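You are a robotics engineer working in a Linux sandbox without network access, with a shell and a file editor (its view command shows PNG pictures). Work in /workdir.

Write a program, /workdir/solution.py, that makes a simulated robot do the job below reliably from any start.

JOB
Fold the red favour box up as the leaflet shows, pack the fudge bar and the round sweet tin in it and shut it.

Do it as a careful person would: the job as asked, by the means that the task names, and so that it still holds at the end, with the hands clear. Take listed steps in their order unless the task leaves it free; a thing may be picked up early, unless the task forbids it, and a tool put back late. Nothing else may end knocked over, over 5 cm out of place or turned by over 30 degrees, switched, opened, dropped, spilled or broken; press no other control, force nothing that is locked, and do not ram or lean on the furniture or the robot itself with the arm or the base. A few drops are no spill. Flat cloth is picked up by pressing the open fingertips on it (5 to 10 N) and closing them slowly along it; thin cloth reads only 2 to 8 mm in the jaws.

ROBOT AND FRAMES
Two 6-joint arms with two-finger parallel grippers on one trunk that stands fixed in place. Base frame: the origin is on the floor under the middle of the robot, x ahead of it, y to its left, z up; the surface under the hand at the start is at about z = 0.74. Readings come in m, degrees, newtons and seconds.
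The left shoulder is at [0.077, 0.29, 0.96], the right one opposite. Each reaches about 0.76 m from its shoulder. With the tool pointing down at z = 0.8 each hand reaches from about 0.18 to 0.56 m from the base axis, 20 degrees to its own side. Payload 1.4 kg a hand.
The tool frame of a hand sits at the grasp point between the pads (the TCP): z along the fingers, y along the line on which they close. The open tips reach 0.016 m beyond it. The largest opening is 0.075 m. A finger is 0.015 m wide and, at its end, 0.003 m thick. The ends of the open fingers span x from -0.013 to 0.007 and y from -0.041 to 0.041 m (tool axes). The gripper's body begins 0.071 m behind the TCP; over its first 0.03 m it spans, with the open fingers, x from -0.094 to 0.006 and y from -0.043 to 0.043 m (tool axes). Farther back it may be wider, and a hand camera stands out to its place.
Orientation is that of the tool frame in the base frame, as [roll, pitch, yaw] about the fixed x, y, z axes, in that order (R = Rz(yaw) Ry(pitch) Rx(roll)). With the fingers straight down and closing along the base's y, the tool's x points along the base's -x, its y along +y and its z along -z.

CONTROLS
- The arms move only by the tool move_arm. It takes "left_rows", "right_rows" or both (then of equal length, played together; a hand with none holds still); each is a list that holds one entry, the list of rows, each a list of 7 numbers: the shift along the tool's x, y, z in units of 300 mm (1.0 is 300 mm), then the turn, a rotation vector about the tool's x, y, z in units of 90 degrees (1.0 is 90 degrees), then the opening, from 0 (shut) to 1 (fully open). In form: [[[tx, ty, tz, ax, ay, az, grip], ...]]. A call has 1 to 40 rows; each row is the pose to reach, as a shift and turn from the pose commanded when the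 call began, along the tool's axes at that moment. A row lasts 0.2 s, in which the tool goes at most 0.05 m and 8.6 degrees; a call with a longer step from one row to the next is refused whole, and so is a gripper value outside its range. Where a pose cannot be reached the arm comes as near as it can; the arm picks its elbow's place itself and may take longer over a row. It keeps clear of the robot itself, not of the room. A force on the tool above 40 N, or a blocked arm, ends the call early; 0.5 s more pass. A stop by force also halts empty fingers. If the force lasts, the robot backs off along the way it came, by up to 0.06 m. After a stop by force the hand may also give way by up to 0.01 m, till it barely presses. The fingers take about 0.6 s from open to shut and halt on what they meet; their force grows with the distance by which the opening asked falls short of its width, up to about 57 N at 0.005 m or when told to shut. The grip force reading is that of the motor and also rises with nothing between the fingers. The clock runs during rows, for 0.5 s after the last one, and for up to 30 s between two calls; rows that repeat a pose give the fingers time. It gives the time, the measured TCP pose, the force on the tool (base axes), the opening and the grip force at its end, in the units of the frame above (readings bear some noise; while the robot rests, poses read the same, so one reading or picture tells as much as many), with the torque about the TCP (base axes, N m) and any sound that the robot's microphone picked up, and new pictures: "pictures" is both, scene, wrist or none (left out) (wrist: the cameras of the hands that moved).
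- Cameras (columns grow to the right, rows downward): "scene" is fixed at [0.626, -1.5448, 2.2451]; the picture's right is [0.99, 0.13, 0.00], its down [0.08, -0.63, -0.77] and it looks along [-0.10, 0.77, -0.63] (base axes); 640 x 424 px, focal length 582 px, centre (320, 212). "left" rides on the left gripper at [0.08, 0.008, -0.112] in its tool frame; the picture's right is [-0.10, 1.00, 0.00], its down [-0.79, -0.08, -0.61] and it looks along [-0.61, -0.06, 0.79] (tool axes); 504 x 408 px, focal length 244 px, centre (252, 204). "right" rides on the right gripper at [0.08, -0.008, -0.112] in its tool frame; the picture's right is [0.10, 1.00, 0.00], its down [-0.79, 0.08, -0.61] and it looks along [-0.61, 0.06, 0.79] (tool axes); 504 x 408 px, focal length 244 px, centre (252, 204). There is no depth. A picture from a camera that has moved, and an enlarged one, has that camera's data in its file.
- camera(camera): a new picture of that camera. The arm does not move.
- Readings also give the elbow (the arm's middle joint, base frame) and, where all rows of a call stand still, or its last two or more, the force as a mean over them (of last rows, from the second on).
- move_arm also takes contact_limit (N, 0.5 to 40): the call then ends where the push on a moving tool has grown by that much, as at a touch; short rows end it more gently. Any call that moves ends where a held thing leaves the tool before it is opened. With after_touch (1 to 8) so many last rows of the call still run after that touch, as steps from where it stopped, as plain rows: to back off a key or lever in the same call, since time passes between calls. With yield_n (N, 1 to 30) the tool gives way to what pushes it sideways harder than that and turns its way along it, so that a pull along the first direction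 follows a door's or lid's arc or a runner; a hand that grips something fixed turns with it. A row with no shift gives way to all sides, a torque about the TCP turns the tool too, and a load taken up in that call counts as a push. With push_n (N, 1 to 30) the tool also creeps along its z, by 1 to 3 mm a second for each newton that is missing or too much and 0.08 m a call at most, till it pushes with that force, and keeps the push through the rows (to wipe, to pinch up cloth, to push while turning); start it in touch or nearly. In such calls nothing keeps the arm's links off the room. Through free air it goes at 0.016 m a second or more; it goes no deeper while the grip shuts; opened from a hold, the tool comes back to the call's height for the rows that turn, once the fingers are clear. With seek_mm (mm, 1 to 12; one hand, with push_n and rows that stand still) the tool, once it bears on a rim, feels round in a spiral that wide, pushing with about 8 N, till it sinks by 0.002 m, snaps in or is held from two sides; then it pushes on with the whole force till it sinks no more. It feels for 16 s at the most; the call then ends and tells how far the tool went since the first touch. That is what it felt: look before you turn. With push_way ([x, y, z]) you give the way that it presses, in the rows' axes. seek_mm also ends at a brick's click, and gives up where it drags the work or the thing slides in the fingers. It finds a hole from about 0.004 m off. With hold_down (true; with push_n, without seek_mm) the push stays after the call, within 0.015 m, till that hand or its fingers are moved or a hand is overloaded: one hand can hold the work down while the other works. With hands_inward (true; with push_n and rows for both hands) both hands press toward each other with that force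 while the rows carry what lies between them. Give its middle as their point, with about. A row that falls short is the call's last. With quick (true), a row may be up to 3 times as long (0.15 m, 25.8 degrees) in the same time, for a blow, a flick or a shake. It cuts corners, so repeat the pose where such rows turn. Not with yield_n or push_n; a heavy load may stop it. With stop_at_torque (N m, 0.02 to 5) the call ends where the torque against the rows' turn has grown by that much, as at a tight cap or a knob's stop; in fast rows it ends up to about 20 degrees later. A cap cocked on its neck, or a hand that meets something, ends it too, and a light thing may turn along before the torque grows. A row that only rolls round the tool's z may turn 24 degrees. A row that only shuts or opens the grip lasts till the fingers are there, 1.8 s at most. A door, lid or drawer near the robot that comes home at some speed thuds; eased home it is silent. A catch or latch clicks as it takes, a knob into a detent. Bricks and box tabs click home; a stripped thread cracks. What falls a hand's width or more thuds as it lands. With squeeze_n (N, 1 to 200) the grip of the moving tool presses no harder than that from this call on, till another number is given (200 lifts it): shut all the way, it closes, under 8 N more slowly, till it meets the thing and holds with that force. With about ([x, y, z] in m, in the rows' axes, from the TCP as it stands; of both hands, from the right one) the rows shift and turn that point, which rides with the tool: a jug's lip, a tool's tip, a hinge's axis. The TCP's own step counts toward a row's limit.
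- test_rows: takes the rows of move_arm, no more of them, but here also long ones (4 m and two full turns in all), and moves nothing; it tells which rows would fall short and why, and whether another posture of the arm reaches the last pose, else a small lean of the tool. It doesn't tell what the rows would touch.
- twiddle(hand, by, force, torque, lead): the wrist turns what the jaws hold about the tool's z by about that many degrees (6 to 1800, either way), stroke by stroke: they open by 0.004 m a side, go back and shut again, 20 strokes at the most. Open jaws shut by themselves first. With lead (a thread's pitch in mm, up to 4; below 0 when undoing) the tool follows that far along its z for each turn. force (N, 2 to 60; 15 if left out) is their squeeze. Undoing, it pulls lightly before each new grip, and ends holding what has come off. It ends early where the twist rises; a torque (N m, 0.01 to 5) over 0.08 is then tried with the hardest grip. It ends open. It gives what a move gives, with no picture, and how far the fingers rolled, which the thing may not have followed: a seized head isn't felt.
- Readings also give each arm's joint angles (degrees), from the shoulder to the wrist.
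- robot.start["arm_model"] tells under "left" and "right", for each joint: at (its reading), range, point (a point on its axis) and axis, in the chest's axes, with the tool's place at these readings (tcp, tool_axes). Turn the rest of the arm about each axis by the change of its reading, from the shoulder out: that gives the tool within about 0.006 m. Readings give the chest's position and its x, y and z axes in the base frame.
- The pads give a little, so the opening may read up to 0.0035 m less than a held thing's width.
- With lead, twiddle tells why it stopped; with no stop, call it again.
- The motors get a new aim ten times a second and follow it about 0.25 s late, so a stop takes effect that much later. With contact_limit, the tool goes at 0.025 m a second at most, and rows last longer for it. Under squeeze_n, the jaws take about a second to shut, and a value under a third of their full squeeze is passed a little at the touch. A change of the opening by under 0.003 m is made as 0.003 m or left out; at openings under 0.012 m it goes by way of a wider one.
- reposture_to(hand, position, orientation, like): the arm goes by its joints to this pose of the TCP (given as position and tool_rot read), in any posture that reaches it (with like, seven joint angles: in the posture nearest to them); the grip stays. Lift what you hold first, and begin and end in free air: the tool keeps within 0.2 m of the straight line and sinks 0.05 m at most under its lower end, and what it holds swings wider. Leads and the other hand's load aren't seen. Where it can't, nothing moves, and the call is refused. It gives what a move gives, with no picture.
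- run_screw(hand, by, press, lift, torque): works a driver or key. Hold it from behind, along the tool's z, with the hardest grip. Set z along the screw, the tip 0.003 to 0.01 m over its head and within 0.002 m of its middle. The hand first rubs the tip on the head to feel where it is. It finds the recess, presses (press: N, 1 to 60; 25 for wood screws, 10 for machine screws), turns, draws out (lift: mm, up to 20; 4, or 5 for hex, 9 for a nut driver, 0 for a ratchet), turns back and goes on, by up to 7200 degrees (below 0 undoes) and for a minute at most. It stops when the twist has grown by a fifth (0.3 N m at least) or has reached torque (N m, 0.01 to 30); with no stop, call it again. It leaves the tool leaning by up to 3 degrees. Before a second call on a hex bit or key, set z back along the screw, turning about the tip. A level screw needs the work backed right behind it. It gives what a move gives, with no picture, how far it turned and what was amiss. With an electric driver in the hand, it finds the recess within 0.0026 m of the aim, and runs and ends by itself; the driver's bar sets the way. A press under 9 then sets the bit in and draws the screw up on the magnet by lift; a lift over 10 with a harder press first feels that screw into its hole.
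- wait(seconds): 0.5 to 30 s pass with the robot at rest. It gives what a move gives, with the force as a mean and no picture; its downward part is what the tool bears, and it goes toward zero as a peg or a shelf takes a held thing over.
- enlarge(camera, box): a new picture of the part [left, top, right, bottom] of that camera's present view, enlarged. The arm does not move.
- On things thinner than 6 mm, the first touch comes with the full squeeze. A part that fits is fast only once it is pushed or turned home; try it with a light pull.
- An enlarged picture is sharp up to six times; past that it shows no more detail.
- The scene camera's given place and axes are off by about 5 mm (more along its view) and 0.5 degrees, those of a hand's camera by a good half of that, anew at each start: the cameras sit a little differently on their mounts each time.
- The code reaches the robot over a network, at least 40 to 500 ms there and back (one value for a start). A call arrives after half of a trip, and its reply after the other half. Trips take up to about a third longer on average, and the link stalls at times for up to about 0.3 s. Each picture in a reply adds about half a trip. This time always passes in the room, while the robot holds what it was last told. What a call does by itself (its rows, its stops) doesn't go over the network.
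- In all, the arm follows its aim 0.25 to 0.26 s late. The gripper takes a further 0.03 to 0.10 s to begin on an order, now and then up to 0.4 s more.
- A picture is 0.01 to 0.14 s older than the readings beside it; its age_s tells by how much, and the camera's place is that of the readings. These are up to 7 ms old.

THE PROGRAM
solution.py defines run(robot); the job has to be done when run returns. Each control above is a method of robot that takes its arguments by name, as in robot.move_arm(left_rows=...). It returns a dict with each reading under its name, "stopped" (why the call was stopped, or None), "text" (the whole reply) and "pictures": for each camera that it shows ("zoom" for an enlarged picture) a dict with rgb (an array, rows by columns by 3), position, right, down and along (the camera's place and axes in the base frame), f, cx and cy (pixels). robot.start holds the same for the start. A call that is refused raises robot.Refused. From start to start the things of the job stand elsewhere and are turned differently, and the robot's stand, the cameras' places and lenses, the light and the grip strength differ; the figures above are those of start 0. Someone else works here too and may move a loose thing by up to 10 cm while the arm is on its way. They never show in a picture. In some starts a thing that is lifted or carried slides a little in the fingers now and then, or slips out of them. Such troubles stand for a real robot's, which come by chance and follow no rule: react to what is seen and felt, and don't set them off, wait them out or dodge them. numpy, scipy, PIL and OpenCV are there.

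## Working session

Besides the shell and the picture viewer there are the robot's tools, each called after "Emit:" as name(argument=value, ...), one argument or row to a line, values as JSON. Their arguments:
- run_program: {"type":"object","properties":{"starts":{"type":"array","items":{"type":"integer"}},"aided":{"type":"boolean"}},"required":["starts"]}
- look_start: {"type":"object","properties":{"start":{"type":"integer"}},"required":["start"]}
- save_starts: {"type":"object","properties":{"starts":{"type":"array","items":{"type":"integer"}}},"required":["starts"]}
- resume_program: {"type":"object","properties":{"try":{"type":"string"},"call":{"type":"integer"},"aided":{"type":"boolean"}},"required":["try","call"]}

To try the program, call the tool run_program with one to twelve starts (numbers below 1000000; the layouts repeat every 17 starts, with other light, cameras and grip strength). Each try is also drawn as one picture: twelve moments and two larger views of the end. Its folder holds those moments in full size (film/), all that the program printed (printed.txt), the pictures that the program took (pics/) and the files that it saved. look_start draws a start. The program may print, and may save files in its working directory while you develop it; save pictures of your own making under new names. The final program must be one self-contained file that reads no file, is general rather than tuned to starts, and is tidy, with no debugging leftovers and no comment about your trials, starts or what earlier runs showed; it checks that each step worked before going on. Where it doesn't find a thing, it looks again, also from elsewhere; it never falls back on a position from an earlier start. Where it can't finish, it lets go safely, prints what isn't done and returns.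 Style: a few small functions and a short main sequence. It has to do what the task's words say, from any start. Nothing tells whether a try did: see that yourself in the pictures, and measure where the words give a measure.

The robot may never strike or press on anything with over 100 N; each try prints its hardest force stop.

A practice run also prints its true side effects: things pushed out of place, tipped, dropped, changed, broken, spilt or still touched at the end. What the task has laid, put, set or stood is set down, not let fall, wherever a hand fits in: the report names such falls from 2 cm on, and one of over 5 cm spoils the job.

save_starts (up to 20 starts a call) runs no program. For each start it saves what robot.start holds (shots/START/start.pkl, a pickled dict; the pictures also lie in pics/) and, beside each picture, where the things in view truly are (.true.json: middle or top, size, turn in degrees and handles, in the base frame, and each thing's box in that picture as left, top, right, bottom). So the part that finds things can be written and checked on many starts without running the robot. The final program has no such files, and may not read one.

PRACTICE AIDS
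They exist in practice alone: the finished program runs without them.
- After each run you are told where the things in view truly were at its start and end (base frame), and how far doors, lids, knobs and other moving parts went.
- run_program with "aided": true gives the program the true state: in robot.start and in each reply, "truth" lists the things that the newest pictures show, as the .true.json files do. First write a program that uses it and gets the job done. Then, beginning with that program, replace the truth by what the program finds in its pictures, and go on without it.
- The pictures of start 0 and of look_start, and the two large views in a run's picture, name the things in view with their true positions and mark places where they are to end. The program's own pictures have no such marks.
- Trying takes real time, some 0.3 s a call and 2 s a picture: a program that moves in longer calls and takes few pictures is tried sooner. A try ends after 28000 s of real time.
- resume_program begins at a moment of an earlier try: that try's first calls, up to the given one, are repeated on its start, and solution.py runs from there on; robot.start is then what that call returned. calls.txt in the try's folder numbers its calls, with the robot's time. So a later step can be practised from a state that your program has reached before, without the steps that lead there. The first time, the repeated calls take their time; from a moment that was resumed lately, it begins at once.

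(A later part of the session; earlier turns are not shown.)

View /workdir/pics/z.png

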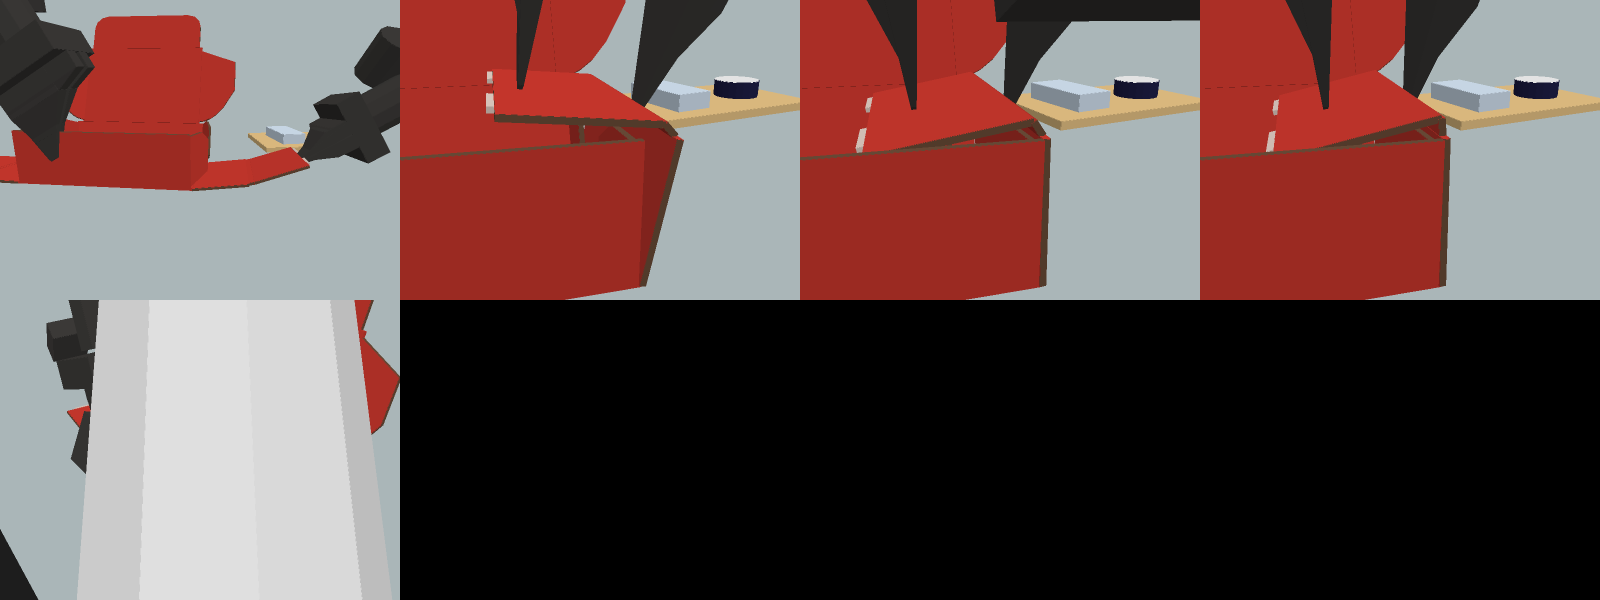

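```bash
cd /workdir/dev; python3 - <<'E'
s=open('exp.py').read()
i=s.index('def st_back');j=s.index('def sweep')
s=s[:i]+'''def st_back(rig):
    a,b=rig.left,rig.right;c='back wall';w='left lid wing';B=rig.box
    press(b,(40,0),25,[{},{c:95}],(.7,-.1,.7))
    S=[fork(apply(B,np.array(p)/1000),Z,rig.panels({w:v})) for p,v in(((-175,215,35),18),((-165,215,6),18),((-135,216,4),40))]
    for x,y,k,l in((-125,218,5,1),(-97,220,10,4),(-97,222,22,10),(-97,225,36,16),(-97,228,52,20),(-97,230,66,22)):
        P=rig.panels({c:k,'lid':l,w:35});S.append(fork(apply(P['lid'],np.array((x,y,-1.4))/1000),P['lid'][:3,2],P,torque(rig,c,k)/.16,JAWS,.02))
    S+=[clamp(rig,'lid',(-80,233),{c:k,'lid':l,w:0},f,held=k!=70) for k,l,f in((70,20,0*Z),(60,10,0*Z))]
    S[-2:]=[s._replace(poses=s.poses[[abs(np.array([(inv(s.panels['lid'])@T)[:3,2] for T in s.poses])-(cos(28),-sin(28),0)).sum(1).argmin()]]) for s in S[-2:]]
    P=plan(a,S);a.travel(P[0]);look(a);go(a,S,P,1,2);a.trim()
    for i,j in((2,5),(5,9),(9,11)): go(a,S,P,i,j);show(a,j)
    off(b);sync(rig);park(b);rig.tracker.state[:2]=B[:2,3];carry(a,*BOX)
def st_over(rig):
    a,b=rig.left,rig.right;c='back wall';b.travel(down(b,apply(rig.box,(.2,0,.2)),0,(25,0)));look(b);show(b)
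    B=rig.box;press(b,(40,0),25,[{},{c:95}],(.7,-.1,.7))
    G=inv(rig.panels()['lid'])@a.tool;print('grip',apply(G,TIP*Z)*1000,G[:3,2]*100)
    G=hand_at(apply(G,TIP*Z)*(1,1,0),G[:3,2]*(1,1,0),G[:3,0]*(1,1,0))
    F=lambda k:B[:3,:3]@(0,-sin(k),cos(k))*torque(rig,c,k)/.065
    def to(*L): a.move([rig.panels({c:k,'lid':l})['lid']@G for k,l,f in L],force=[f for k,l,f in L],pace=.012)
    to((75,5,0*Z),(95,-3,F(95)),(100,-3,F(100)-12*Z));off(b);b.move([pose(.12*B[:3,0]+.04*Z)@b.goal],jaws=JAWS);b.shoot();show(a)
    to((122,-3,F(122)-10*Z),(135,-3,F(135)-10*Z),(145,-3,-14*Z));save(b.shoot().rgb);show(a,'over');zoom(rig)
    to((110,0,-Z),(80,0,0*Z));a.move([a.goal],jaws=.06);look(b,1);park(a);park(b)
'''+s[j:]
open('exp.py','w').write(s)
E
python3 go.py local 15 back,over,ears from=lift
```

```text
press r [0. 1.]
50 hold r tip 44 -3 0 err 4 -3 -1 F 3 -3 29 w-1.9/47 [366 246 -0 -67 0] fw:77 Rf+/f=23 Rf-/f=6
plan  l 4:c4 10:j10000
55 5 l tip -62 204 47 err -2 1 -1 F -1 0 -1 w75.0/0 [366 246 -0 -67 0] bw:11 l:8 llw:27 Rf+/f=23 Rf-/f=6 Lf+/llw=2
56 9 l tip -73 64 162 err -2 0 -2 F 0 1 -1 w75.0/0 [366 246 -0 -67 0] bw:65 l:25 llw:18 Rf+/f=22 Rf-/f=6 Lf+/llw=3 Lf+/l=3
  LIMIT left [108.5  60.   38.6 -12.6  25.1   9.2]
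57 11 l tip -80 152 136 err 0 18 -15 F 5 -7 -2 w2.5/57 [368 249 -0 -67 0] bw:35 l:39 llw:3 Rf+/f=22 Rf-/f=6 Lf+/l=59 Lf-/l=64 Lf+/tf=12 Lf+/llw=19 Lf-/llw=4
  LIMIT left [111.5  35.4  -6.2 -46.7  27.6  -1.6]
60 carried l tip 12 223 96 err 21 146 -52 F -9 -1 19 w2.5/57 [518 255 26 -87 22] bw:22 l:111 llw:1 Rf+/f=20 Rf-/f=4 Lf+/l=67 Lf-/l=72 Lf+/tf=13 Lf+/llw=24 Lf-/llw=8
MARK back 60 t=115 [518 255 26 -87 22] fw:76 bw:22 l:111 rfe:-3 lfe:-3 llw:1
ack (most recent call last):
  File "/tmp/loc15/prog.py", line 703, in run
    for name in TODO: globals()['st_'+name](rig);mark(rig,name)
                      ~~~~~~~~~~~~~~~~~~~~~^^^^^
  File "/tmp/loc15/prog.py", line 808, in st_over
    a,b=rig.left,rig.right;c='back wall';b.travel(down(b,apply(rig.box,(.2,0,.2)),0,(25,0)));look(b);show(b)
                                         ~~~~~~~~^^^^^^^^^^^^^^^^^^^^^^^^^^^^^^^^^^^^^^^^^^^
  File "/tmp/loc15/prog.py", line 583, in travel
    raise Failed(f"the {self.hand} hand cannot reach its place")
Failed: the right hand cannot reach its place

60  l tip -80 92 96 err -32 144 -52 F -8 -4 19 w2.5/57 [518 255 26 -87 22] 
60  r tip 494 -241 259 err 0 0 0 F 0 0 0 w75.0/0 [518 255 26 -87 22] 
 real 11s
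```

View /workdir/pics/lay.png

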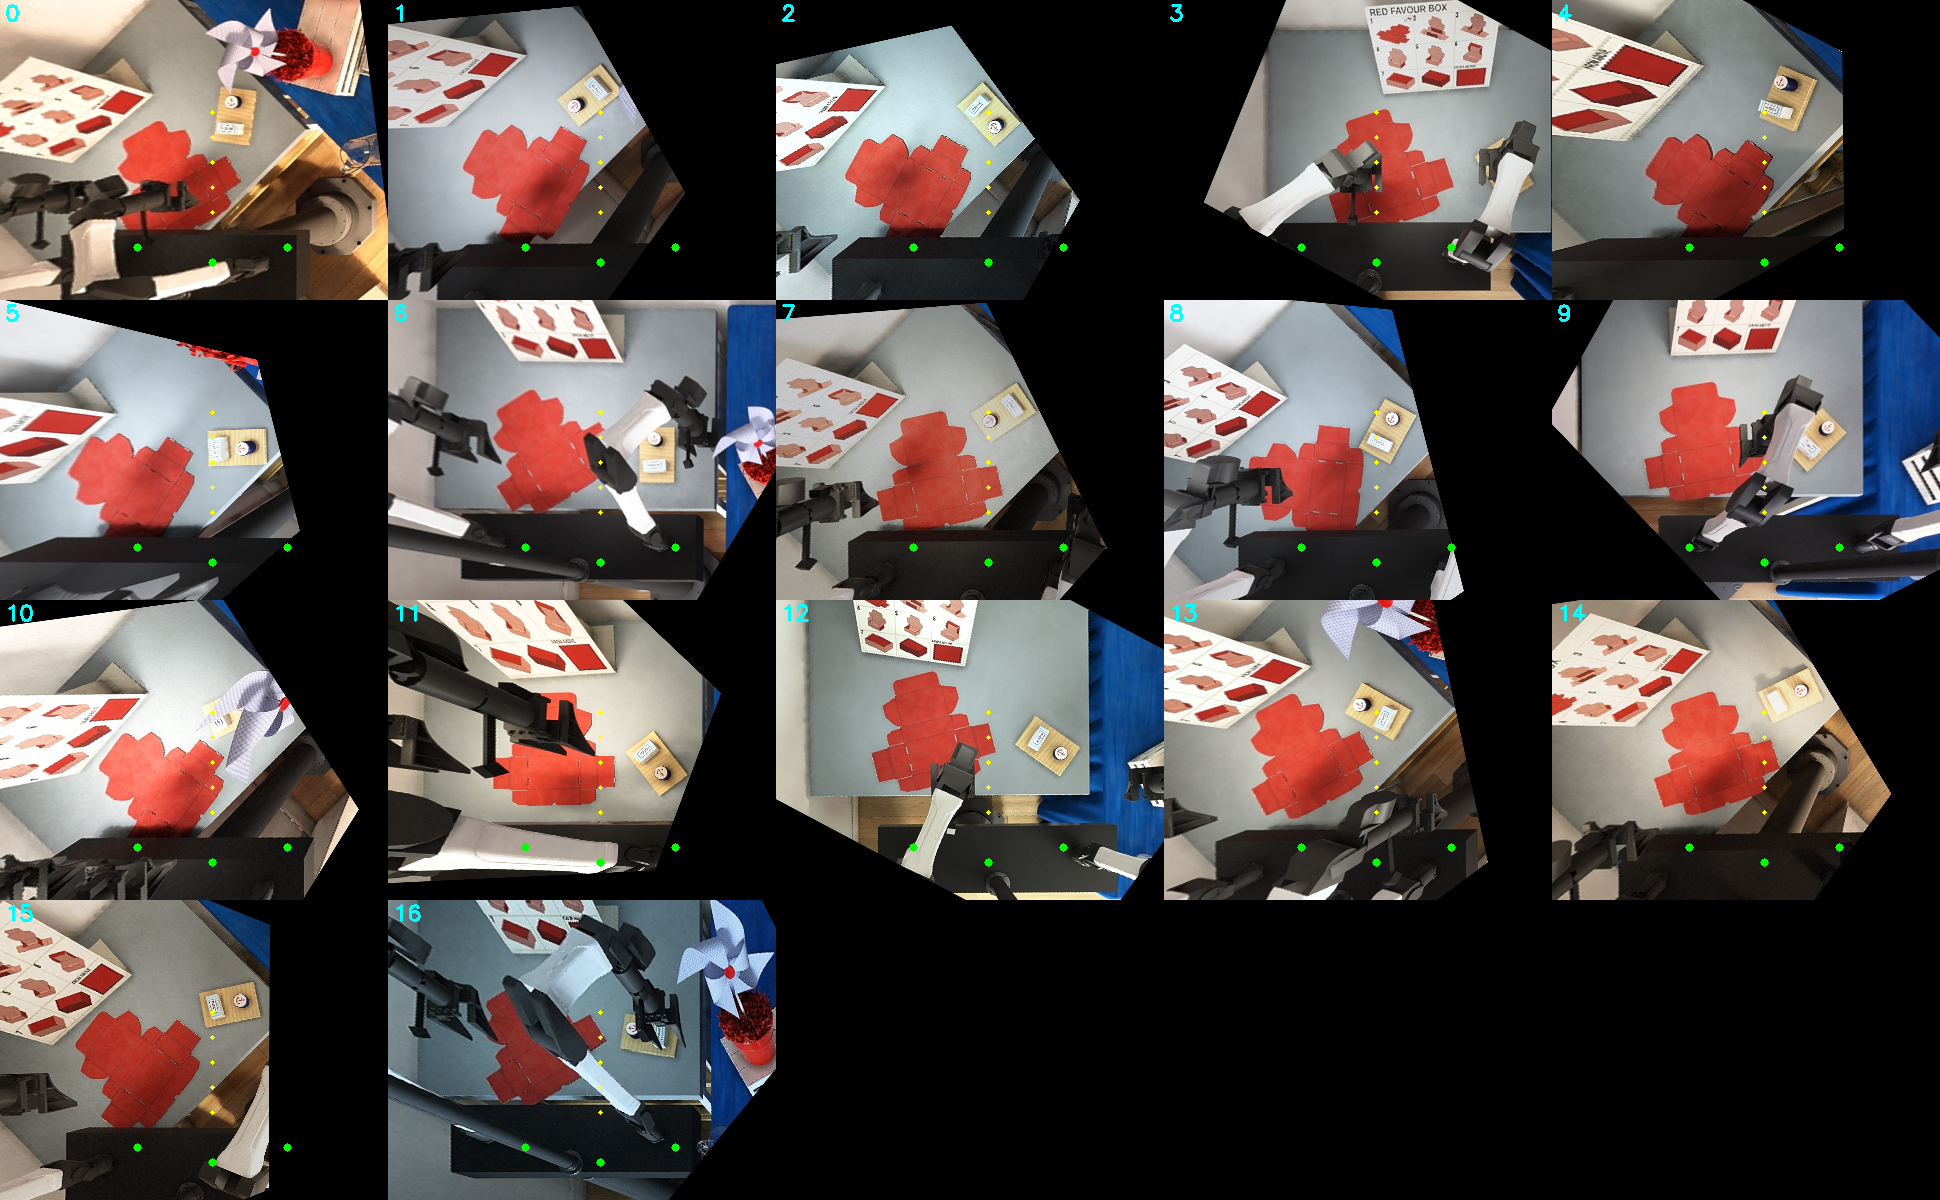

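```bash
cd /workdir/dev; cat lay.py util.py base.py f3.py; python3 -c "
import util
print(util.truth(0).keys());print(util.truth(0)['fudge bar'])"
```

```text
from util import *
ims=[]
for s in range(17):
    p=start(s)['pictures']['scene']
    xs=np.arange(1.05,-0.15,-0.004); ys=np.arange(0.85,-0.7,-0.004)
    X,Y=np.meshgrid(xs,ys,indexing='ij')
    uv=proj(p,np.stack([X,Y,0*X+0.74],-1)).astype(np.float32)
    im=cv2.remap(p['rgb'],uv[...,0],uv[...,1],cv2.INTER_LINEAR)
    px=lambda x,y:(int((0.85-y)/0.004),int((1.05-x)/0.004))
    for q in [(0,0),(0.06,0.3),(0.06,-0.3)]: cv2.circle(im,px(*q),4,(0,255,0),-1)
    for x in [0.2,0.3,0.4,0.5,0.6]: cv2.circle(im,px(x,0),2,(255,255,0),-1)
    cv2.putText(im,str(s),(5,20),0,0.7,(0,255,255),2)
    ims.append(im)
montage(ims,5,'/workdir/pics/lay.png')
acc={}
for s in range(17):
    t=truth(s); b=t['red favour box']; c=np.array(b['centre'][:2])
    l=[k for k in t if k.endswith('outer wall') or k.endswith('lid') or k.endswith('inner wall') or k.endswith('flap')]
    an=[]
    for k in l:
        d=np.array(t[k]['centre'][:2])-c
        a=np.arctan2(d[1],d[0])-(0 if 'right' in k else np.pi if 'left' in k else np.pi/2)
        an.append(np.exp(1j*a)*(d@d))
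    a=np.angle(sum(an)); R=np.array([[np.cos(a),-np.sin(a)],[np.sin(a),np.cos(a)]])
    for k,x in t.items():
        if 'moves' in x: acc.setdefault(k,[]).append(np.r_[(np.array(x['centre'][:2])-c)@R,(np.array(x['pivot'][:2])-c)@R,(np.array(x.get('handles',[c])[0][:2])-c)@R]*1000)
for k,v in sorted(acc.items()): print(k,len(v),np.mean(v,0).round(1))
import numpy as np, cv2, pickle, json, glob, os
from PIL import Image
def start(s): return pickle.load(open(f'/workdir/shots/{s}/start.pkl','rb'))
def truth(s):
    o={}
    for c in ['scene','left','right']:
        for x in json.load(open(f'/workdir/shots/{s}/pics/000_{c}.true.json'))['things']: o[x['name']]=x
    return o
def loadpic(p):
    d=json.load(open(p.replace('.png','.json')))
    d={k:(np.array(v) if isinstance(v,list) else v) for k,v in d.items()}
    d['rgb']=np.array(Image.open(p).convert('RGB')); return d
def proj(p,X):
    d=np.asarray(X,float)-p['position']; z=d@p['along']
    return np.stack([p['cx']+p['f']*(d@p['right'])/z,p['cy']+p['f']*(d@p['down'])/z],-1)
def montage(ims,cols,path,scale=1):
    ims=[Image.open(i) if isinstance(i,str) else (Image.fromarray(i) if isinstance(i,np.ndarray) else i) for i in ims]
    w=max(i.width for i in ims);h=max(i.height for i in ims)
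    W=Image.new('RGB',(w*cols,h*((len(ims)+cols-1)//cols)))
    for k,i in enumerate(ims): W.paste(i,(w*(k%cols),h*(k//cols)))
    if scale!=1: W=W.resize((int(W.width*scale),int(W.height*scale)),Image.LANCZOS)
    W.save(path)
import os;os.environ['OPENBLAS_NUM_THREADS']='1'
import glob,util,pickle,sys
for _f in sorted(glob.glob('/workdir/dev/src/*.py')): exec(compile(open(_f).read(),_f,'exec'))
np.set_printoptions(precision=1,suppress=True,linewidth=200)
LAY=[(*b['centre'][:2],b['yaw']) for s in range(17) for b in [util.truth(s)['red favour box']]]
def boxpose(x,y,yaw): return pose((x,y,TABLE+CARD/2),yaw*Z)
def margin(hand,T,w=0):
    q=joints_for(hand,T);b=hull(hand,q,w)
    return min((q-LOWEST).min(),(HIGHEST-q).min()),(norm(b-b.clip(*BEAM),axis=1)-BALL_RADIUS).min()
exec(open('base.py').read())
def panels(box,**a): return panel_poses(boxpose(*box),[a.get(''.join(w[0] for w in c.split()),0) for c in CREASES])
for box in [(.354,.246,-56),(.38,.2,-40),(.38,.2,-70),(.38,.2,-90),(.33,.1,-55)]:
  for cs in (1,-1):
   for inc in(0,20):
    o=[]
    for k,l,el in((0,0,25),(20,10,5),(62,20,0),(112,-10,0),(142,-24,0)):
        T=panels(box,bw=k,l=l)['lid']@hand_at((-.078,.222,.03*(el>0)),(cos(inc*(el==0)),-sin(inc)*(el==0)+.3*(el>0),-np.tan(np.radians(el))),cs*Y);q=joints_for('left',T);b=hull('left',q,0)
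        o.append(f"{q[3:].round()} z{((b[:,2]-BALL_RADIUS).min()-TABLE)*1000:.0f} b{margin('left',T)[1]*1000:.0f}")
    print(box,cs,inc,*o)
dict_keys(['red favour box', 'fudge bar', 'red favour box inside', 'round sweet tin', 'red favour box right inner wall', 'red favour box right front ear', 'red favour box right wall top', 'red favour box right outer wall', 'red favour box back wall', 'red favour box right back ear', 'red favour box front wall', 'red favour box left back ear', 'red favour box lid', 'red favour box left outer wall', 'red favour box right lid wing', 'red favour box left lid wing'])
{'name': 'fudge bar', 'centre': [0.551, -0.088, 0.758], 'size': [0.09, 0.044, 0.019], 'yaw': -94.0, 'tilt': 0, 'foot_top_z': [0.749, 0.768], 'box': [231, 220, 284, 246]}
```

```bash
cd /workdir/dev; python3 - <<'E'
s=open('exp.py').read()
i=s.index('def st_back');j=s.index('def sweep')
s=s[:i]+'''def st_back(rig):
    a,b=rig.left,rig.right;c='back wall';w='left lid wing';B=rig.box
    press(b,(50,-10),25,[{},{c:105,'lid':12}],(.7,-.1,.7))
    S=[fork(apply(B,np.array(p)/1000),Z,rig.panels({w:v})) for p,v in(((-175,205,35),18),((-165,205,6),18),((-135,205,4),40))]
    for x,y,k,l in((-125,203,5,1),(-97,198,10,4),(-97,190,22,10),(-97,182,36,14),(-97,175,52,17),(-97,168,66,17),(-97,162,85,16),(-97,156,105,15),(-97,156,80,6),(-97,156,48,0)):
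        P=rig.panels({c:k,'lid':l,w:35});S.append(fork(apply(P['lid'],np.array((x,y,-1.4))/1000),P['lid'][:3,2],P,torque(rig,c,k)/(y-66)*1000*(l>6 or k<30),JAWS,.02))
    P=plan(a,S);dirs(rig,P);a.travel(P[0]);look(a);go(a,S,P,1,2);a.trim()
    for i,j in((2,5),(5,9),(9,11),(11,13)): go(a,S,P,i,j);show(a,j);j==11 and view(rig)
    a.move([a.goal@pose(-.06*Z)]);look(a);off(b);show(a)
def st_over(rig):
    a,b=rig.left,rig.right;c='back wall';B=rig.box
    press(b,(168,0),30,[{},{c:145}],(.7,0,.7));k0=rig.tracker.angle(c)
    S=[touch(rig,c,(-88,124),{},0,15)]
    for k in np.linspace(k0,146,6):
        y=124-10*(k-k0)/(146-k0);n=torque(rig,c,k)/(y-66.5)*1000;s=touch(rig,c,(-88,y),{c:k},n);S.append(s._replace(force=s.force-.55*n*s.panels[c][:3,1]))
    S+=[touch(rig,c,(-88,118),{c:110},0,3),touch(rig,c,(-88,122),{c:80},0,10)]
    P=plan(a,S,c);dirs(rig,P);a.travel(P[0],jaws=0)
    for i,j in((1,4),(4,7),(7,9)): go(a,S,P,i,j);j==7 and (b.shoot(),view(rig));show(a,j)
    off(b);park(a);look(b);park(b)
'''+s[j:]
open('exp.py','w').write(s)
E
python3 go.py local 15 back,over from=lift
```

```text
press r [ 2. 33.]
50 hold r tip 54 -11 0 err 4 -1 -1 F 6 -2 29 w-1.9/47 [366 246 -0 -67 0] fw:77 Rf-/f=24 Rf+/f=7
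plan  l 4:c4 5:c5 6:j5c6 7:j5c15 8:j4c13 9:c6 10:j27c6 11:j4c14 12:c12
[[-8 -8 -8 -8 -8 -8 -9 -9 -9 -9 -9 -9 -9]
 [-2 -2 -2 -2 -2 -2 -1 -1 -1  0 -1 -1  0]
 [ 5  5  5  5  5  5  3  3  3  5  3  3  5]]
55 5 l tip -62 182 42 err -1 1 -1 F -2 0 -1 w75.0/0 [366 247 -0 -67 0] bw:12 l:9 llw:27 Rf+/f=7 Rf-/f=23 Lf+/llw=2
56 9 l tip -76 69 94 err -2 6 4 F -8 3 3 w75.1/1 [366 247 -0 -67 0] bw:56 l:32 llw:13 Rf+/f=6 Rf-/f=22 Lf+/llw=5 Lrails/llw=9 Lf+/l=5
57 11 l tip -75 24 89 err -1 21 9 F -7 9 8 w75.2/3 [366 243 -0 -67 0] bw:94 l:-0 rbe:-2 rlw:-9 llw:19 Rf+/f=11 Rf-/f=30 Lf+/l=14 Lrails/llw=25 Lf+/llw=4 Rwrist/rlw=7
58 13 l tip -79 96 65 err -1 6 5 F -9 2 4 w75.1/1 [371 244 -0 -69 0] bw:45 l:26 rlw:-1 llw:44 Rf+/f=9 Rf-/f=27 Lf+/l=12 Rwrist/rlw=7 Lrails/llw=15 Lf+/llw=3 Lf+top/llw=10
61  l tip -137 83 91 err 0 0 0 F 0 0 0 w75.0/0 [363 232 1 -67 0] l:5 llw:20 Rf+/f=8 Rf-/f=26 Lrails/llw=3 Lf+top/llw=8 Lf+mid/llw=1 Lf+/llw=1
MARK back 61 t=110 [363 232 1 -67 0] fw:76 bw:46 l:5 rfe:-3 rbe:-2 lfe:-3 llw:20
press r [0. 0.]
63 hold r tip 171 -2 0 err 3 -2 -1 F 1 0 31 w-1.8/48 [363 232 1 -67 0] Lf+/llw=1 Rf+/row=15 Rf-/row=16
plan back wall l 1:c60 2:c53
[[-7 -7 -9 -5 -5 -5 -5 -5 -7]
 [ 2 -1  0  3  3  3  3  3  2]
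 [ 7  7  5  8  8  8  8  8  7]]
65 4 l tip -91 60 52 err -3 -9 -2 F 0 0 0 w-1.8/48 [364 232 -0 -67 0] bw:31 l:-1 llw:9 Lf+/llw=1 Rf+/row=18 Rf-/row=19 Lf-mid/llw=2 Lf-top/llw=7
67 7 l tip -97 30 16 err -9 2 -12 F 0 0 0 w-1.8/48 [364 232 -0 -67 0] Rf+/row=16 Rf-/row=17
68 9 l tip -88 87 52 err 0 0 0 F 0 0 0 w-1.8/48 [364 232 -0 -67 0] Rf+/row=16 Rf-/row=17
MARK over 72 t=146 [364 232 0 -67 0] fw:75 bw:32 rfe:-3 lfe:-3 llw:9
 real 17s
```

```bash
cd /workdir/dev; cat > f4.py <<'E'
exec(open('base.py').read())
def panels(box,**a): return panel_poses(boxpose(*box),[a.get(''.join(w[0] for w in c.split()),0) for c in CREASES])
K=np.arange(40,151,5)
for hand,s in(('left',-1),('right',1)):
 for cs,inc in((-1,28),(-1,45),(1,28)):
  print(hand,cs,inc)
  for yaw in(-45,-60,-75,-90,-105):
   o=[]
   for y in(.1,.2,.3):
    for x in(.34,.38,.42):
     T=np.array([panels((x,y,yaw),bw=k)['lid']@hand_at((s*.08,.233,0),(-s*cos(inc),-sin(inc),0),cs*Y) for k in K]);q=joints_for(hand,T);b=hull(hand,q,0)
     ok=(np.minimum(q-LOWEST,HIGHEST-q)-(0,0,3,4,6,4)).min(1)>0;ok&=(norm(b-b.clip(*BEAM),axis=2)-BALL_RADIUS).min(1)>.01
     o.append(f'{K[ok].min():3d}-{K[ok].max():3d}'+(' ' if ok.sum()==np.ptp(K[ok])/5+1 else '*') if ok.any() else '   -    ')
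    o.append('|')
   print(f'{yaw:4d}',*o)
E
python3 f4.py
```

```text
left -1 28
 -45  40-100   40-110   40-120  |  45-105   45-110   45-115  |  70-105   65-120   65-120  |
 -60  40-110   45-115   50-120  |  65-120   65-120   65-125  |    -      85- 95   85-125  |
 -75  60-115   65-120   70-130  |  80- 95   80-115   85-140  |    -        -        -     |
 -90  75-130   80-135   85-145  |    -        -        -     |    -        -        -     |
-105    -        -        -     |    -        -        -     |    -        -        -     |
left -1 45
 -45  40-100   40-115   45-135  |  55-100   55-115   60-125  |  70-100   70-115   70-125  |
 -60  50-120   55-130   60-135  |  65-120   70-120   70-125  |  80-120   80-130   80-130  |
 -75  65-120   70-125   75-130  |  75-125   80-130   80-130  |    -      90- 95   90-110  |
 -90  75-125   80-130   85-135  |  85-100   90-110   90-115  |    -        -        -     |
-105  85-125   90-130   95-130  |    -        -        -     |    -        -        -     |
left 1 28
 -45    -        -        -     |  40- 95   40-105   40- 65  |  65- 95   60-105   60-120  |
 -60  40- 70   40- 50   40- 40  |  55-110   60-125   60-125  |  80-115   80-125   80-140  |
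 -75  55-120   60-130   65-135  |  75-130   75-135   80-145  | 100-130  100-135  100-145  |
 -90  75-135   80-145   85-150  |  95-135   95-145  100-150  |    -        -        -     |
-105  95-150  100-150  105-150  | 120-150  130-150  140-145  |    -        -        -     |
right -1 28
 -45    -        -        -     | 110-150  120-150*    -     | 120-150  125-150  130-150  |
 -60  95-150  100-150  105-150  |  95-150  105-150  110-150  | 105-150  110-150  115-150  |
 -75  80-140   85-145   90-150  |  85-140   90-150   95-150  |  90-145  100-150  105-150  |
 -90  60-130   70-135   75-140  |  65-130   70-135   80-145  |  75-135   85-140   90-150  |
-105  40-125   45-130   55-135  |  40-125   45-130   55-135  |  40-125   55-130   70-135  |
right -1 45
 -45 105-150  110-120     -     | 110-150  115-150  120-150  | 120-150  120-150  125-150  |
 -60  95-145  100-150  105-150  | 100-150  105-150  110-150  | 110-150  115-150  120-150  |
 -75  85-140   90-140   95-150  |  90-140   95-145  100-150  | 100-140  105-145  110-150  |
 -90  70-135   80-140   85-140  |  80-135   85-140   90-145  |  90-135   95-140  105-145  |
-105  55-130   60-135   70-140  |  60-130   70-135   75-140  |  75-130   85-135   95-140  |
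right 1 28
 -45 115-150  125-150  140-150  | 120-150  125-150  140-150  | 125-150  135-150  145-150  |
 -60  95-150  100-150  110-150  |  95-150  105-150  115-150  | 105-150  115-150  120-150  |
 -75  70-145   80-150   90-150  | 140-150  130-150  120-150  | 150-150  145-150  140-150  |
 -90    -        -     140-140  |    -        -     150-150  |    -        -        -     |
-105    -        -        -     |    -        -        -     |    -        -        -     |
```

```bash
cd /workdir/dev; cat >> exp.py <<'E'
def st_redo(rig):
    a=rig.left;a.move([a.goal@pose(-.08*Z)]);look(a);show(a)
def st_toB(rig):
    b=rig.right;hold_front(b,-.04,-20);carry(b,*BOX);let_go(b);look(b)
def st_w2(rig):
    global BOX
    sync(rig);park(rig.left);o=BOX;BOX=(.36,.245,-52);cheat(rig,fw=79,bw=72,llw=10);BOX=o
E
python3 go.py local 15 w2,over,toB,ears,hl,sr from=cal cols=5; tail -5 ../runs/026_start15/log.txt
```

```text
MARK w2 18 t=34 [360 245 -0 -52 0] fw:79 bw:69 llw:10
press r [4. 5.]
20 hold r tip 173 0 1 err 5 0 -1 F -3 -3 38 w-1.9/47 [360 245 -0 -52 0] Rcamera/f=12 Rf+/rwt=20 Rf-/rwt=7
plan back wall l 1:c4h8
[[-7 -7 -5 -5 -5 -5 -5 -5 -5]
 [ 4  4  5  5  5  5  5  5  5]
 [ 5  5  7  7  7  7  7  7  7]]
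22 4 l tip -92 60 49 err -4 1 -4 F -2 2 0 w-1.8/47 [357 240 0 -50 0] bw:89 llw:0 Rf+/rwt=27 Rf-/rwt=9 Rcamera/f=11 Lf+/bw=10 Lrails/llw=21
24 7 l tip -87 35 33 err 1 7 5 F -11 9 19 w-1.8/48 [357 239 0 -50 0] bw:129 l:-4 rlw:-5 Lf+/bw=23 Rf+/rwt=25 Rf-/rwt=9 Rcamera/f=7 Rf-top/rlw=3 Lf-/bw=2
25 9 l tip -88 87 53 err 0 0 0 F 0 0 0 w-1.8/48 [355 238 0 -49 0] bw:69 l:2 rlw:-1 llw:6 Lf+/bw=22 Lf-/bw=2 Rf-top/rlw=3 Rf+/rwt=25 Rf-/rwt=9 Rcamera/f=8 Lrails/llw=1
MARK over 30 t=70 [309 202 -0 -24 0] fw:77 bw:69 llw:6
hold r 2.0 [ 1.   0.  -0.2]
32 closed r tip 40 -73 30 err 0 0 1 F 0 -1 1 w2.4/57 [309 202 -0 -24 0] l:0 Rf+/rwt=23 Rf-/rwt=8 Rcamera/f=7 Lf+/l=1 Lf+/llw=0 Rf+/fw=57 Rf-/fw=57
settle [309.  202.5] -23.4 77 [309 202 -0 -24 0] fw:77 bw:68 llw:6
settle [309.5 203.8] -23.3 90 [309 203 -0 -24 0] fw:89 bw:67 llw:6
  LIMIT right [76.3 33.8 -6.2 14.7 75.9 25.2]
34 carried r tip 15 -21 28 err 4 -4 -1 F 0 1 34 w2.4/57 [378 222 0 -85 0] bw:65 Rf+/fw=72 Rf-/fw=73
  LIMIT right [76.1 35.4 -6.2  8.3 83.7 87.5]
MARK toB 36 t=83 [381 221 -0 -86 0] fw:79 bw:65 llw:6
press r [0.]
  LIMIT right [77.7 41.8 -3.1  9.5 74.4 74.5]
  STOP force [ 1. -3. 47.]
Traceback (most recent call last):
  File "/tmp/loc15/prog.py", line 479, in move
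    self.follow(rows, **options)
    ~~~~~~~~~~~^^^^^^^^^^^^^^^^^
  File "/tmp/loc15/prog.py", line 709, in _checked
    return _follow(arm,rows,**o)
  File "/tmp/loc15/prog.py", line 504, in follow
    raise Failed(f"the {self.hand} hand was stopped on its way")
Failed: the right hand was stopped on its way

38  l tip -115 -71 258 err 0 0 0 F 0 0 0 w75.0/0 [381 221 -0 -86 0] Rf+/fw=59 Rf-/fw=60 Rf+/f=25 Rf-/f=22
38  r tip 43 -3 0 err 0 0 0 F 0 0 3 w-1.8/48 [381 221 -0 -86 0] 
 real 12s
63 left r tip 193 2 54 err 3 -1 -2 F 0 -4 2 w0.0/34 [352 240 -0 -56 0] 
64 15 l tip -78 -12 141 err 2 9 7 F -2 -1 10 w2.4/50 [359 237 -0 -54 0] l:-3 llw:3 
66 17 l tip -78 85 168 err 2 1 3 F 2 -2 0 w2.4/50 [359 241 1 -54 0] bw:84 l:4 
67 18 l tip -78 94 167 err 2 2 3 F 1 -2 0 w60.2/0 [355 238 -0 -52 0] bw:72 l:2 llw:12 
MARK back 67 t=123 [355 238 -0 -52 0] fw:79 bw:72 l:2 llw:12
```

```bash
cd /workdir/dev; sed -i 's/b=rig.right;hold_front(b,-.04,-20);carry(b,\*BOX);let_go(b);look(b)/b=rig.left;hold_front(b,.0,10);carry(b,*BOX);let_go(b);look(b);park(b)/' exp.py; python3 go.py local 15 toB,ears,hl from=w2 cols=5 | cut -c1-200;  python3 go.py real 15 redo,toB,ears,hl from=back
```

```text
hold l 2.0 [-1.   0.  -0.2]
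20 closed l tip 0 -72 30 err 0 0 1 F 0 -1 5 w2.4/57 [360 245 -0 -52 0] fw:79 bw:68 llw:10 Lf+/fw=57 Lf-/fw=57
settle [360.5 245.4] -52.0 79 [360 245 -0 -52 0] fw:79 bw:68 llw:10
settle [361.8 246.1] -52.2 90 [362 245 -0 -52 0] fw:90 bw:67 llw:10
22 carried l tip -15 -45 31 err 1 0 0 F 0 0 1 w2.4/57 [383 229 -0 -90 0] Lf+/fw=75 Lf-/fw=76
MARK toB 25 t=49 [386 229 -0 -90 0] fw:78 bw:66 llw:9
press r [0.]
27 hold r tip 43 -3 0 err 3 -3 -2 F 2 -1 13 w-1.8/48 [386 229 -0 -90 0] Lf+/fw=73 Lf-/fw=75 Rf+/f=14 Rf-/f=8
plan left back ear l 0:c7 1:c6 2:c7 3:c13 4:c4
29 swept l tip -75 54 47 err -1 3 1 F -3 0 1 w-1.8/48 [386 229 -0 -90 0] bw:67 lbe:137 Rf+/f=9 Rf-/f=4 Lf+/lbe=2 Lrails/llw=0 Lf-/lbe=4
31  l tip -128 45 49 err 0 1 0 F 0 0 0 w-1.8/48 [386 229 -0 -90 0] lbe:75 Rf+/f=8 Rf-/f=3 Lf-/lbe=3
plan left front ear l
33 swept l tip -75 -43 41 err -1 -1 -1 F -2 1 1 w-1.8/47 [386 229 -0 -90 0] lfe:138 Rf+/f=8 Rf-/f=3 Lf-/lfe=2 Lf+/lfe=3
35  l tip -128 -35 44 err 0 0 0 F 0 0 0 w-1.8/48 [386 229 -0 -90 0] fw:76 lfe:75 Rf+/f=8 Rf-/f=3 Lf+/lfe=3
press l [0.]
40 hold l tip -41 0 2 err -1 0 1 F -2 -1 18 w-1.8/48 [386 229 -0 -90 0] Rf+/f=8 Rf-/f=3 Lf+/f=11 Lf-/f=7
plan right back ear r 1:c6 2:c7
42 swept r tip 75 54 46 err 1 3 0 F 3 0 1 w-1.8/48 [386 229 -0 -90 0] rbe:140 Lf+/f=13 Lf-/f=9 Rf-/rbe=1 Rf+/rbe=3
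44  r tip 128 45 49 err 0 0 0 F 0 0 0 w-1.8/48 [386 229 -0 -90 0] bw:65 rbe:77 Lf+/f=12 Lf-/f=9 Rf+/rbe=5
plan right front ear r
47 swept r tip 76 -47 40 err 2 -3 -3 F 3 1 0 w-1.8/48 [386 229 -0 -90 0] fw:74 rfe:139 Lf+/f=12 Lf-/f=9 Rf-/rfe=3 Rf+/rfe=3
49  r tip 128 -36 45 err 0 1 0 F 0 0 0 w-1.8/48 [386 229 -0 -90 0] rfe:76 Lf+/f=12 Lf-/f=9 Rf+/rfe=3 Rf-/rfe=1
MARK ears 52 t=127 [386 229 -0 -90 0] fw:74 bw:65 rfe:76 rbe:76 lfe:75 lbe:74 llw:8
hold l 2.0 [-0.9  0.1 -0.3]
54 closed l tip -55 -75 30 err 0 0 1 F -1 -3 9 w2.4/57 [387 229 -0 -90 0] Lf+/f=12 Lf-/f=9 Lf+/fw=57 Lf-/fw=57
settle [387.  229.1] -90.2 73 [387 229 -0 -90 0] fw:73 bw:65 rfe:76 rbe:76 lfe:75 lbe:74 llw:7
settle [389.3 229.2] -90.1 90 [389 229 -0 -90 0] fw:89 bw:65 rfe:76 rbe:76 lfe:75 lbe:74 llw:7
MARK hl 55 t=135 [389 229 -0 -90 0] fw:89 bw:65 rfe:76 rbe:76 lfe:75 lbe:74 llw:7
 real 20s
resume try 026_start15 call 67
```

Emit:
resume_program(
  try="026_start15",
  call=67,
  aided=true,
)

```text
start 15: the program ran to its end; ended at 231 s after 38 calls; force stops 0; side effects: favour front is still touched; picture: runs/027_start15/film.png
truly, at the start (base frame, m): red favour box middle [0.346, 0.249, 0.741], turned -38.0 degrees; fudge bar middle [0.623, -0.015, 0.758], turned -164.0 degrees; red favour box inside top [0.348, 0.252, 0.743], turned -38.0 degrees; round sweet tin middle [0.645, -0.118, 0.759], turned -168.0 degrees; water jug middle [0.531, -0.629, 0.865], turned 135.0 degrees; red favour box left outer wall middle [0.235, 0.335, 0.741], turned to 0.0 degrees (shut 90.0, open 0.0); red favour box front wall middle [0.286, 0.171, 0.741], turned to 0.0 degrees (shut 90.0, open 0.0); red favour box left front ear middle [0.18, 0.254, 0.741], turned to -0.0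 degrees (shut 90.0, open 0.0); red favour box left wall top middle [0.206, 0.357, 0.741], turned to 0.0 degrees (shut 90.0, open 0.0); red favour box back wall middle [0.407, 0.327, 0.741], turned to -0.0 degrees (shut 90.0, open 0.0); red favour box left back ear middle [0.299, 0.409, 0.741], turned to 0.0 degrees (shut 90.0, open 0.0); red favour box left inner wall middle [0.178, 0.379, 0.741], turned to 0.0 degrees (shut 90.0, open 0.0); red favour box right outer wall middle [0.457, 0.163, 0.741], turned to 0.0 degrees (shut 90.0, open 0.0); red favour box right front ear middle [0.393, 0.089, 0.741], turned to -0.0 degrees (shut 90.0, open 0.0); red favour box right back ear middle [0.513, 0.244, 0.741], turned to 0.0 degrees (shut 90.0, open 0.0); red favour box lid middle [0.466, 0.404, 0.741], turned to 0.0 degrees (shut 90.0, open 0.0)
truly, at the end (base frame, m): red favour box middle [0.44, 0.247, 0.742], turned -104.0 degrees; fudge bar middle [0.623, -0.015, 0.758], turned -164.0 degrees; red favour box inside top [0.444, 0.246, 0.743], turned -104.0 degrees; round sweet tin middle [0.645, -0.118, 0.759], turned -168.0 degrees; red favour box front wall middle [0.374, 0.263, 0.774], turned to 87.2 degrees (shut 90.0, open 0.0); red favour box left front ear middle [0.408, 0.393, 0.773], turned to 2.6 degrees (shut 90.0, open 0.0); red favour box left outer wall middle [0.474, 0.383, 0.742], turned to 0.1 degrees (shut 90.0, open 0.0); red favour box left wall top middle [0.483, 0.418, 0.742], turned to 0.8 degrees (shut 90.0, open 0.0); red favour box left inner wall middle [0.491, 0.452, 0.742], turned to -0.0 degrees (shut 90.0, open 0.0); red favour box back wall middle [0.531, 0.224, 0.761], turned to 35.6 degrees (shut 90.0, open 0.0); red favour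 box right front ear middle [0.372, 0.142, 0.774], turned to 64.4 degrees (shut 90.0, open 0.0); red favour box left back ear middle [0.562, 0.355, 0.759], turned to -1.2 degrees (shut 90.0, open 0.0); red favour box right outer wall middle [0.406, 0.11, 0.742], turned to 0.3 degrees (shut 90.0, open 0.0); red favour box left lid wing middle [0.635, 0.323, 0.821], turned to 12.4 degrees (shut 90.0, open 0.0); red favour box right wall top middle [0.398, 0.075, 0.742], turned to -0.0 degrees (shut 90.0, open 0.0); red favour box lid middle [0.608, 0.205, 0.816], turned to -0.9 degrees (shut 90.0, open 0.0)
truly, parts that move: red favour box left outer wall turns from 90 (shut) to 0 (open) degrees: 0 at the start, 0 to 0.5 on the way, 0.1 at the end; red favour box front wall turns from 90 (shut) to 0 (open) degrees: 0 at the start, 0 to 139.7 on the way, 87.2 at the end; red favour box left front ear turns from 90 (shut) to 0 (open) degrees: -0 at the start, -7.2 to 2.6 on the way, 2.6 at the end; red favour box left wall top turns from 90 (shut) to 0 (open) degrees: 0 at the start, 0 to 1.3 on the way, 0.8 at the end; red favour box back wall turns from 90 (shut) to 0 (open) degrees: -0 at the start, -0.1 to 100.6 on the way, 35.6 at the end; red favour box left back ear turns from 90 (shut) to 0 (open) degrees: 0 at the start, -2.9 to 0.2 on the way, -1.2 at the end; red favour box left inner wall turns from 90 (shut) to 0 (open) degrees: 0 at the start, 0 to 0 on the way, -0 at the end; red favour box right outer wall turns from 90 (shut) to 0 (open) degrees: 0 at the start, 0 to 0.5 on the way, 0.3 at the end
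```

```bash
cd /workdir/dev; ./last.sh
```

```text
/workdir/runs/027_start15
  LIMIT left [90.7 93.8 59.4 -1.9 25.6 -1.2]
69  l tip -152 114 195 err -2 9 -4 F 1 -2 0 w60.2/0 [353 238 -0 -50 0] 
MARK redo 69 t=124 [353 238 -0 -50 0] fw:78 bw:72 llw:12
hold l 2.0 [-1.   0.  -0.2]
71 closed l tip -3 -73 29 err -3 0 -1 F -1 -1 2 w2.2/50 [353 238 -0 -50 0] bw:57 
settle [353.  237.4] -50.4 78 [353 238 -0 -50 0] fw:78 bw:57 llw:12
settle [357.4 242.5] -49.4 88 [359 244 -0 -49 0] fw:88 bw:55 llw:12
73 carried l tip -27 -41 30 err 1 -2 0 F 2 1 2 w2.2/50 [379 236 1 -88 0] bw:53 l:0 
MARK toB 76 t=143 [380 236 -0 -89 0] fw:79 bw:53 llw:12
press r [0.]
78 hold r tip 44 -2 2 err 4 -2 0 F 1 -1 18 w0.0/34 [380 236 -0 -89 0] 
plan left back ear l 0:c45 1:c6 2:c7 3:c12 4:c8
80 swept l tip -72 59 49 err 2 -3 0 F -1 1 1 w0.0/26 [381 236 -0 -89 0] bw:40 lbe:-2 
82  l tip -128 58 55 err 1 3 2 F 0 0 -3 w0.0/26 [381 236 -0 -89 0] 
plan left front ear l
84 swept l tip -71 -48 41 err 3 -7 0 F -2 1 0 w0.0/26 [394 239 -0 -96 0] fw:92 bw:44 lfe:2 
86  l tip -116 -67 44 err 2 -1 1 F 2 -2 0 w0.0/26 [396 239 -0 -97 0] 
press l [0.]
91 hold l tip -41 -7 0 err -1 -7 -1 F -1 1 16 w0.0/38 [423 239 -0 -107 0] fw:79 bw:46 
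plan right back ear r 1:c9 2:c5 3:c7
93 swept r tip 70 73 50 err -4 4 2 F 5 -4 1 w0.0/38 [424 239 -0 -107 0] bw:35 rbe:-2 
95  r tip 126 57 50 err 3 -2 -3 F -3 3 -2 w0.0/38 [424 239 -0 -107 0] 
plan right front ear r
97 swept r tip 74 -40 42 err -1 1 1 F 3 0 1 w0.0/38 [424 239 -0 -107 0] fw:71 rfe:130 
99  r tip 130 -36 40 err 2 -2 -3 F -3 2 -2 w0.0/38 [424 239 -0 -107 0] rfe:64 
MARK ears 102 t=224 [433 248 1 -104 0] fw:70 bw:35 rfe:64 lfe:3 llw:12
hold l 2.0 [ 1.  -0.1  0.2]
104 closed l tip -56 -77 27 err -1 0 -1 F 1 -3 1 w2.1/50 [433 248 1 -103 0] 
settle [433.  248.1] -103.9 70 [433 248 1 -103 0] fw:69 bw:35 rfe:64 lfe:3 llw:12
settle [438.9 246.1] -104.3 88 [440 247 -0 -104 0] fw:87 bw:36 rfe:64 lfe:3 llw:12
MARK hl 105 t=231 [440 247 -0 -104 0] fw:87 bw:36 rfe:64 lfe:3 llw:12
```

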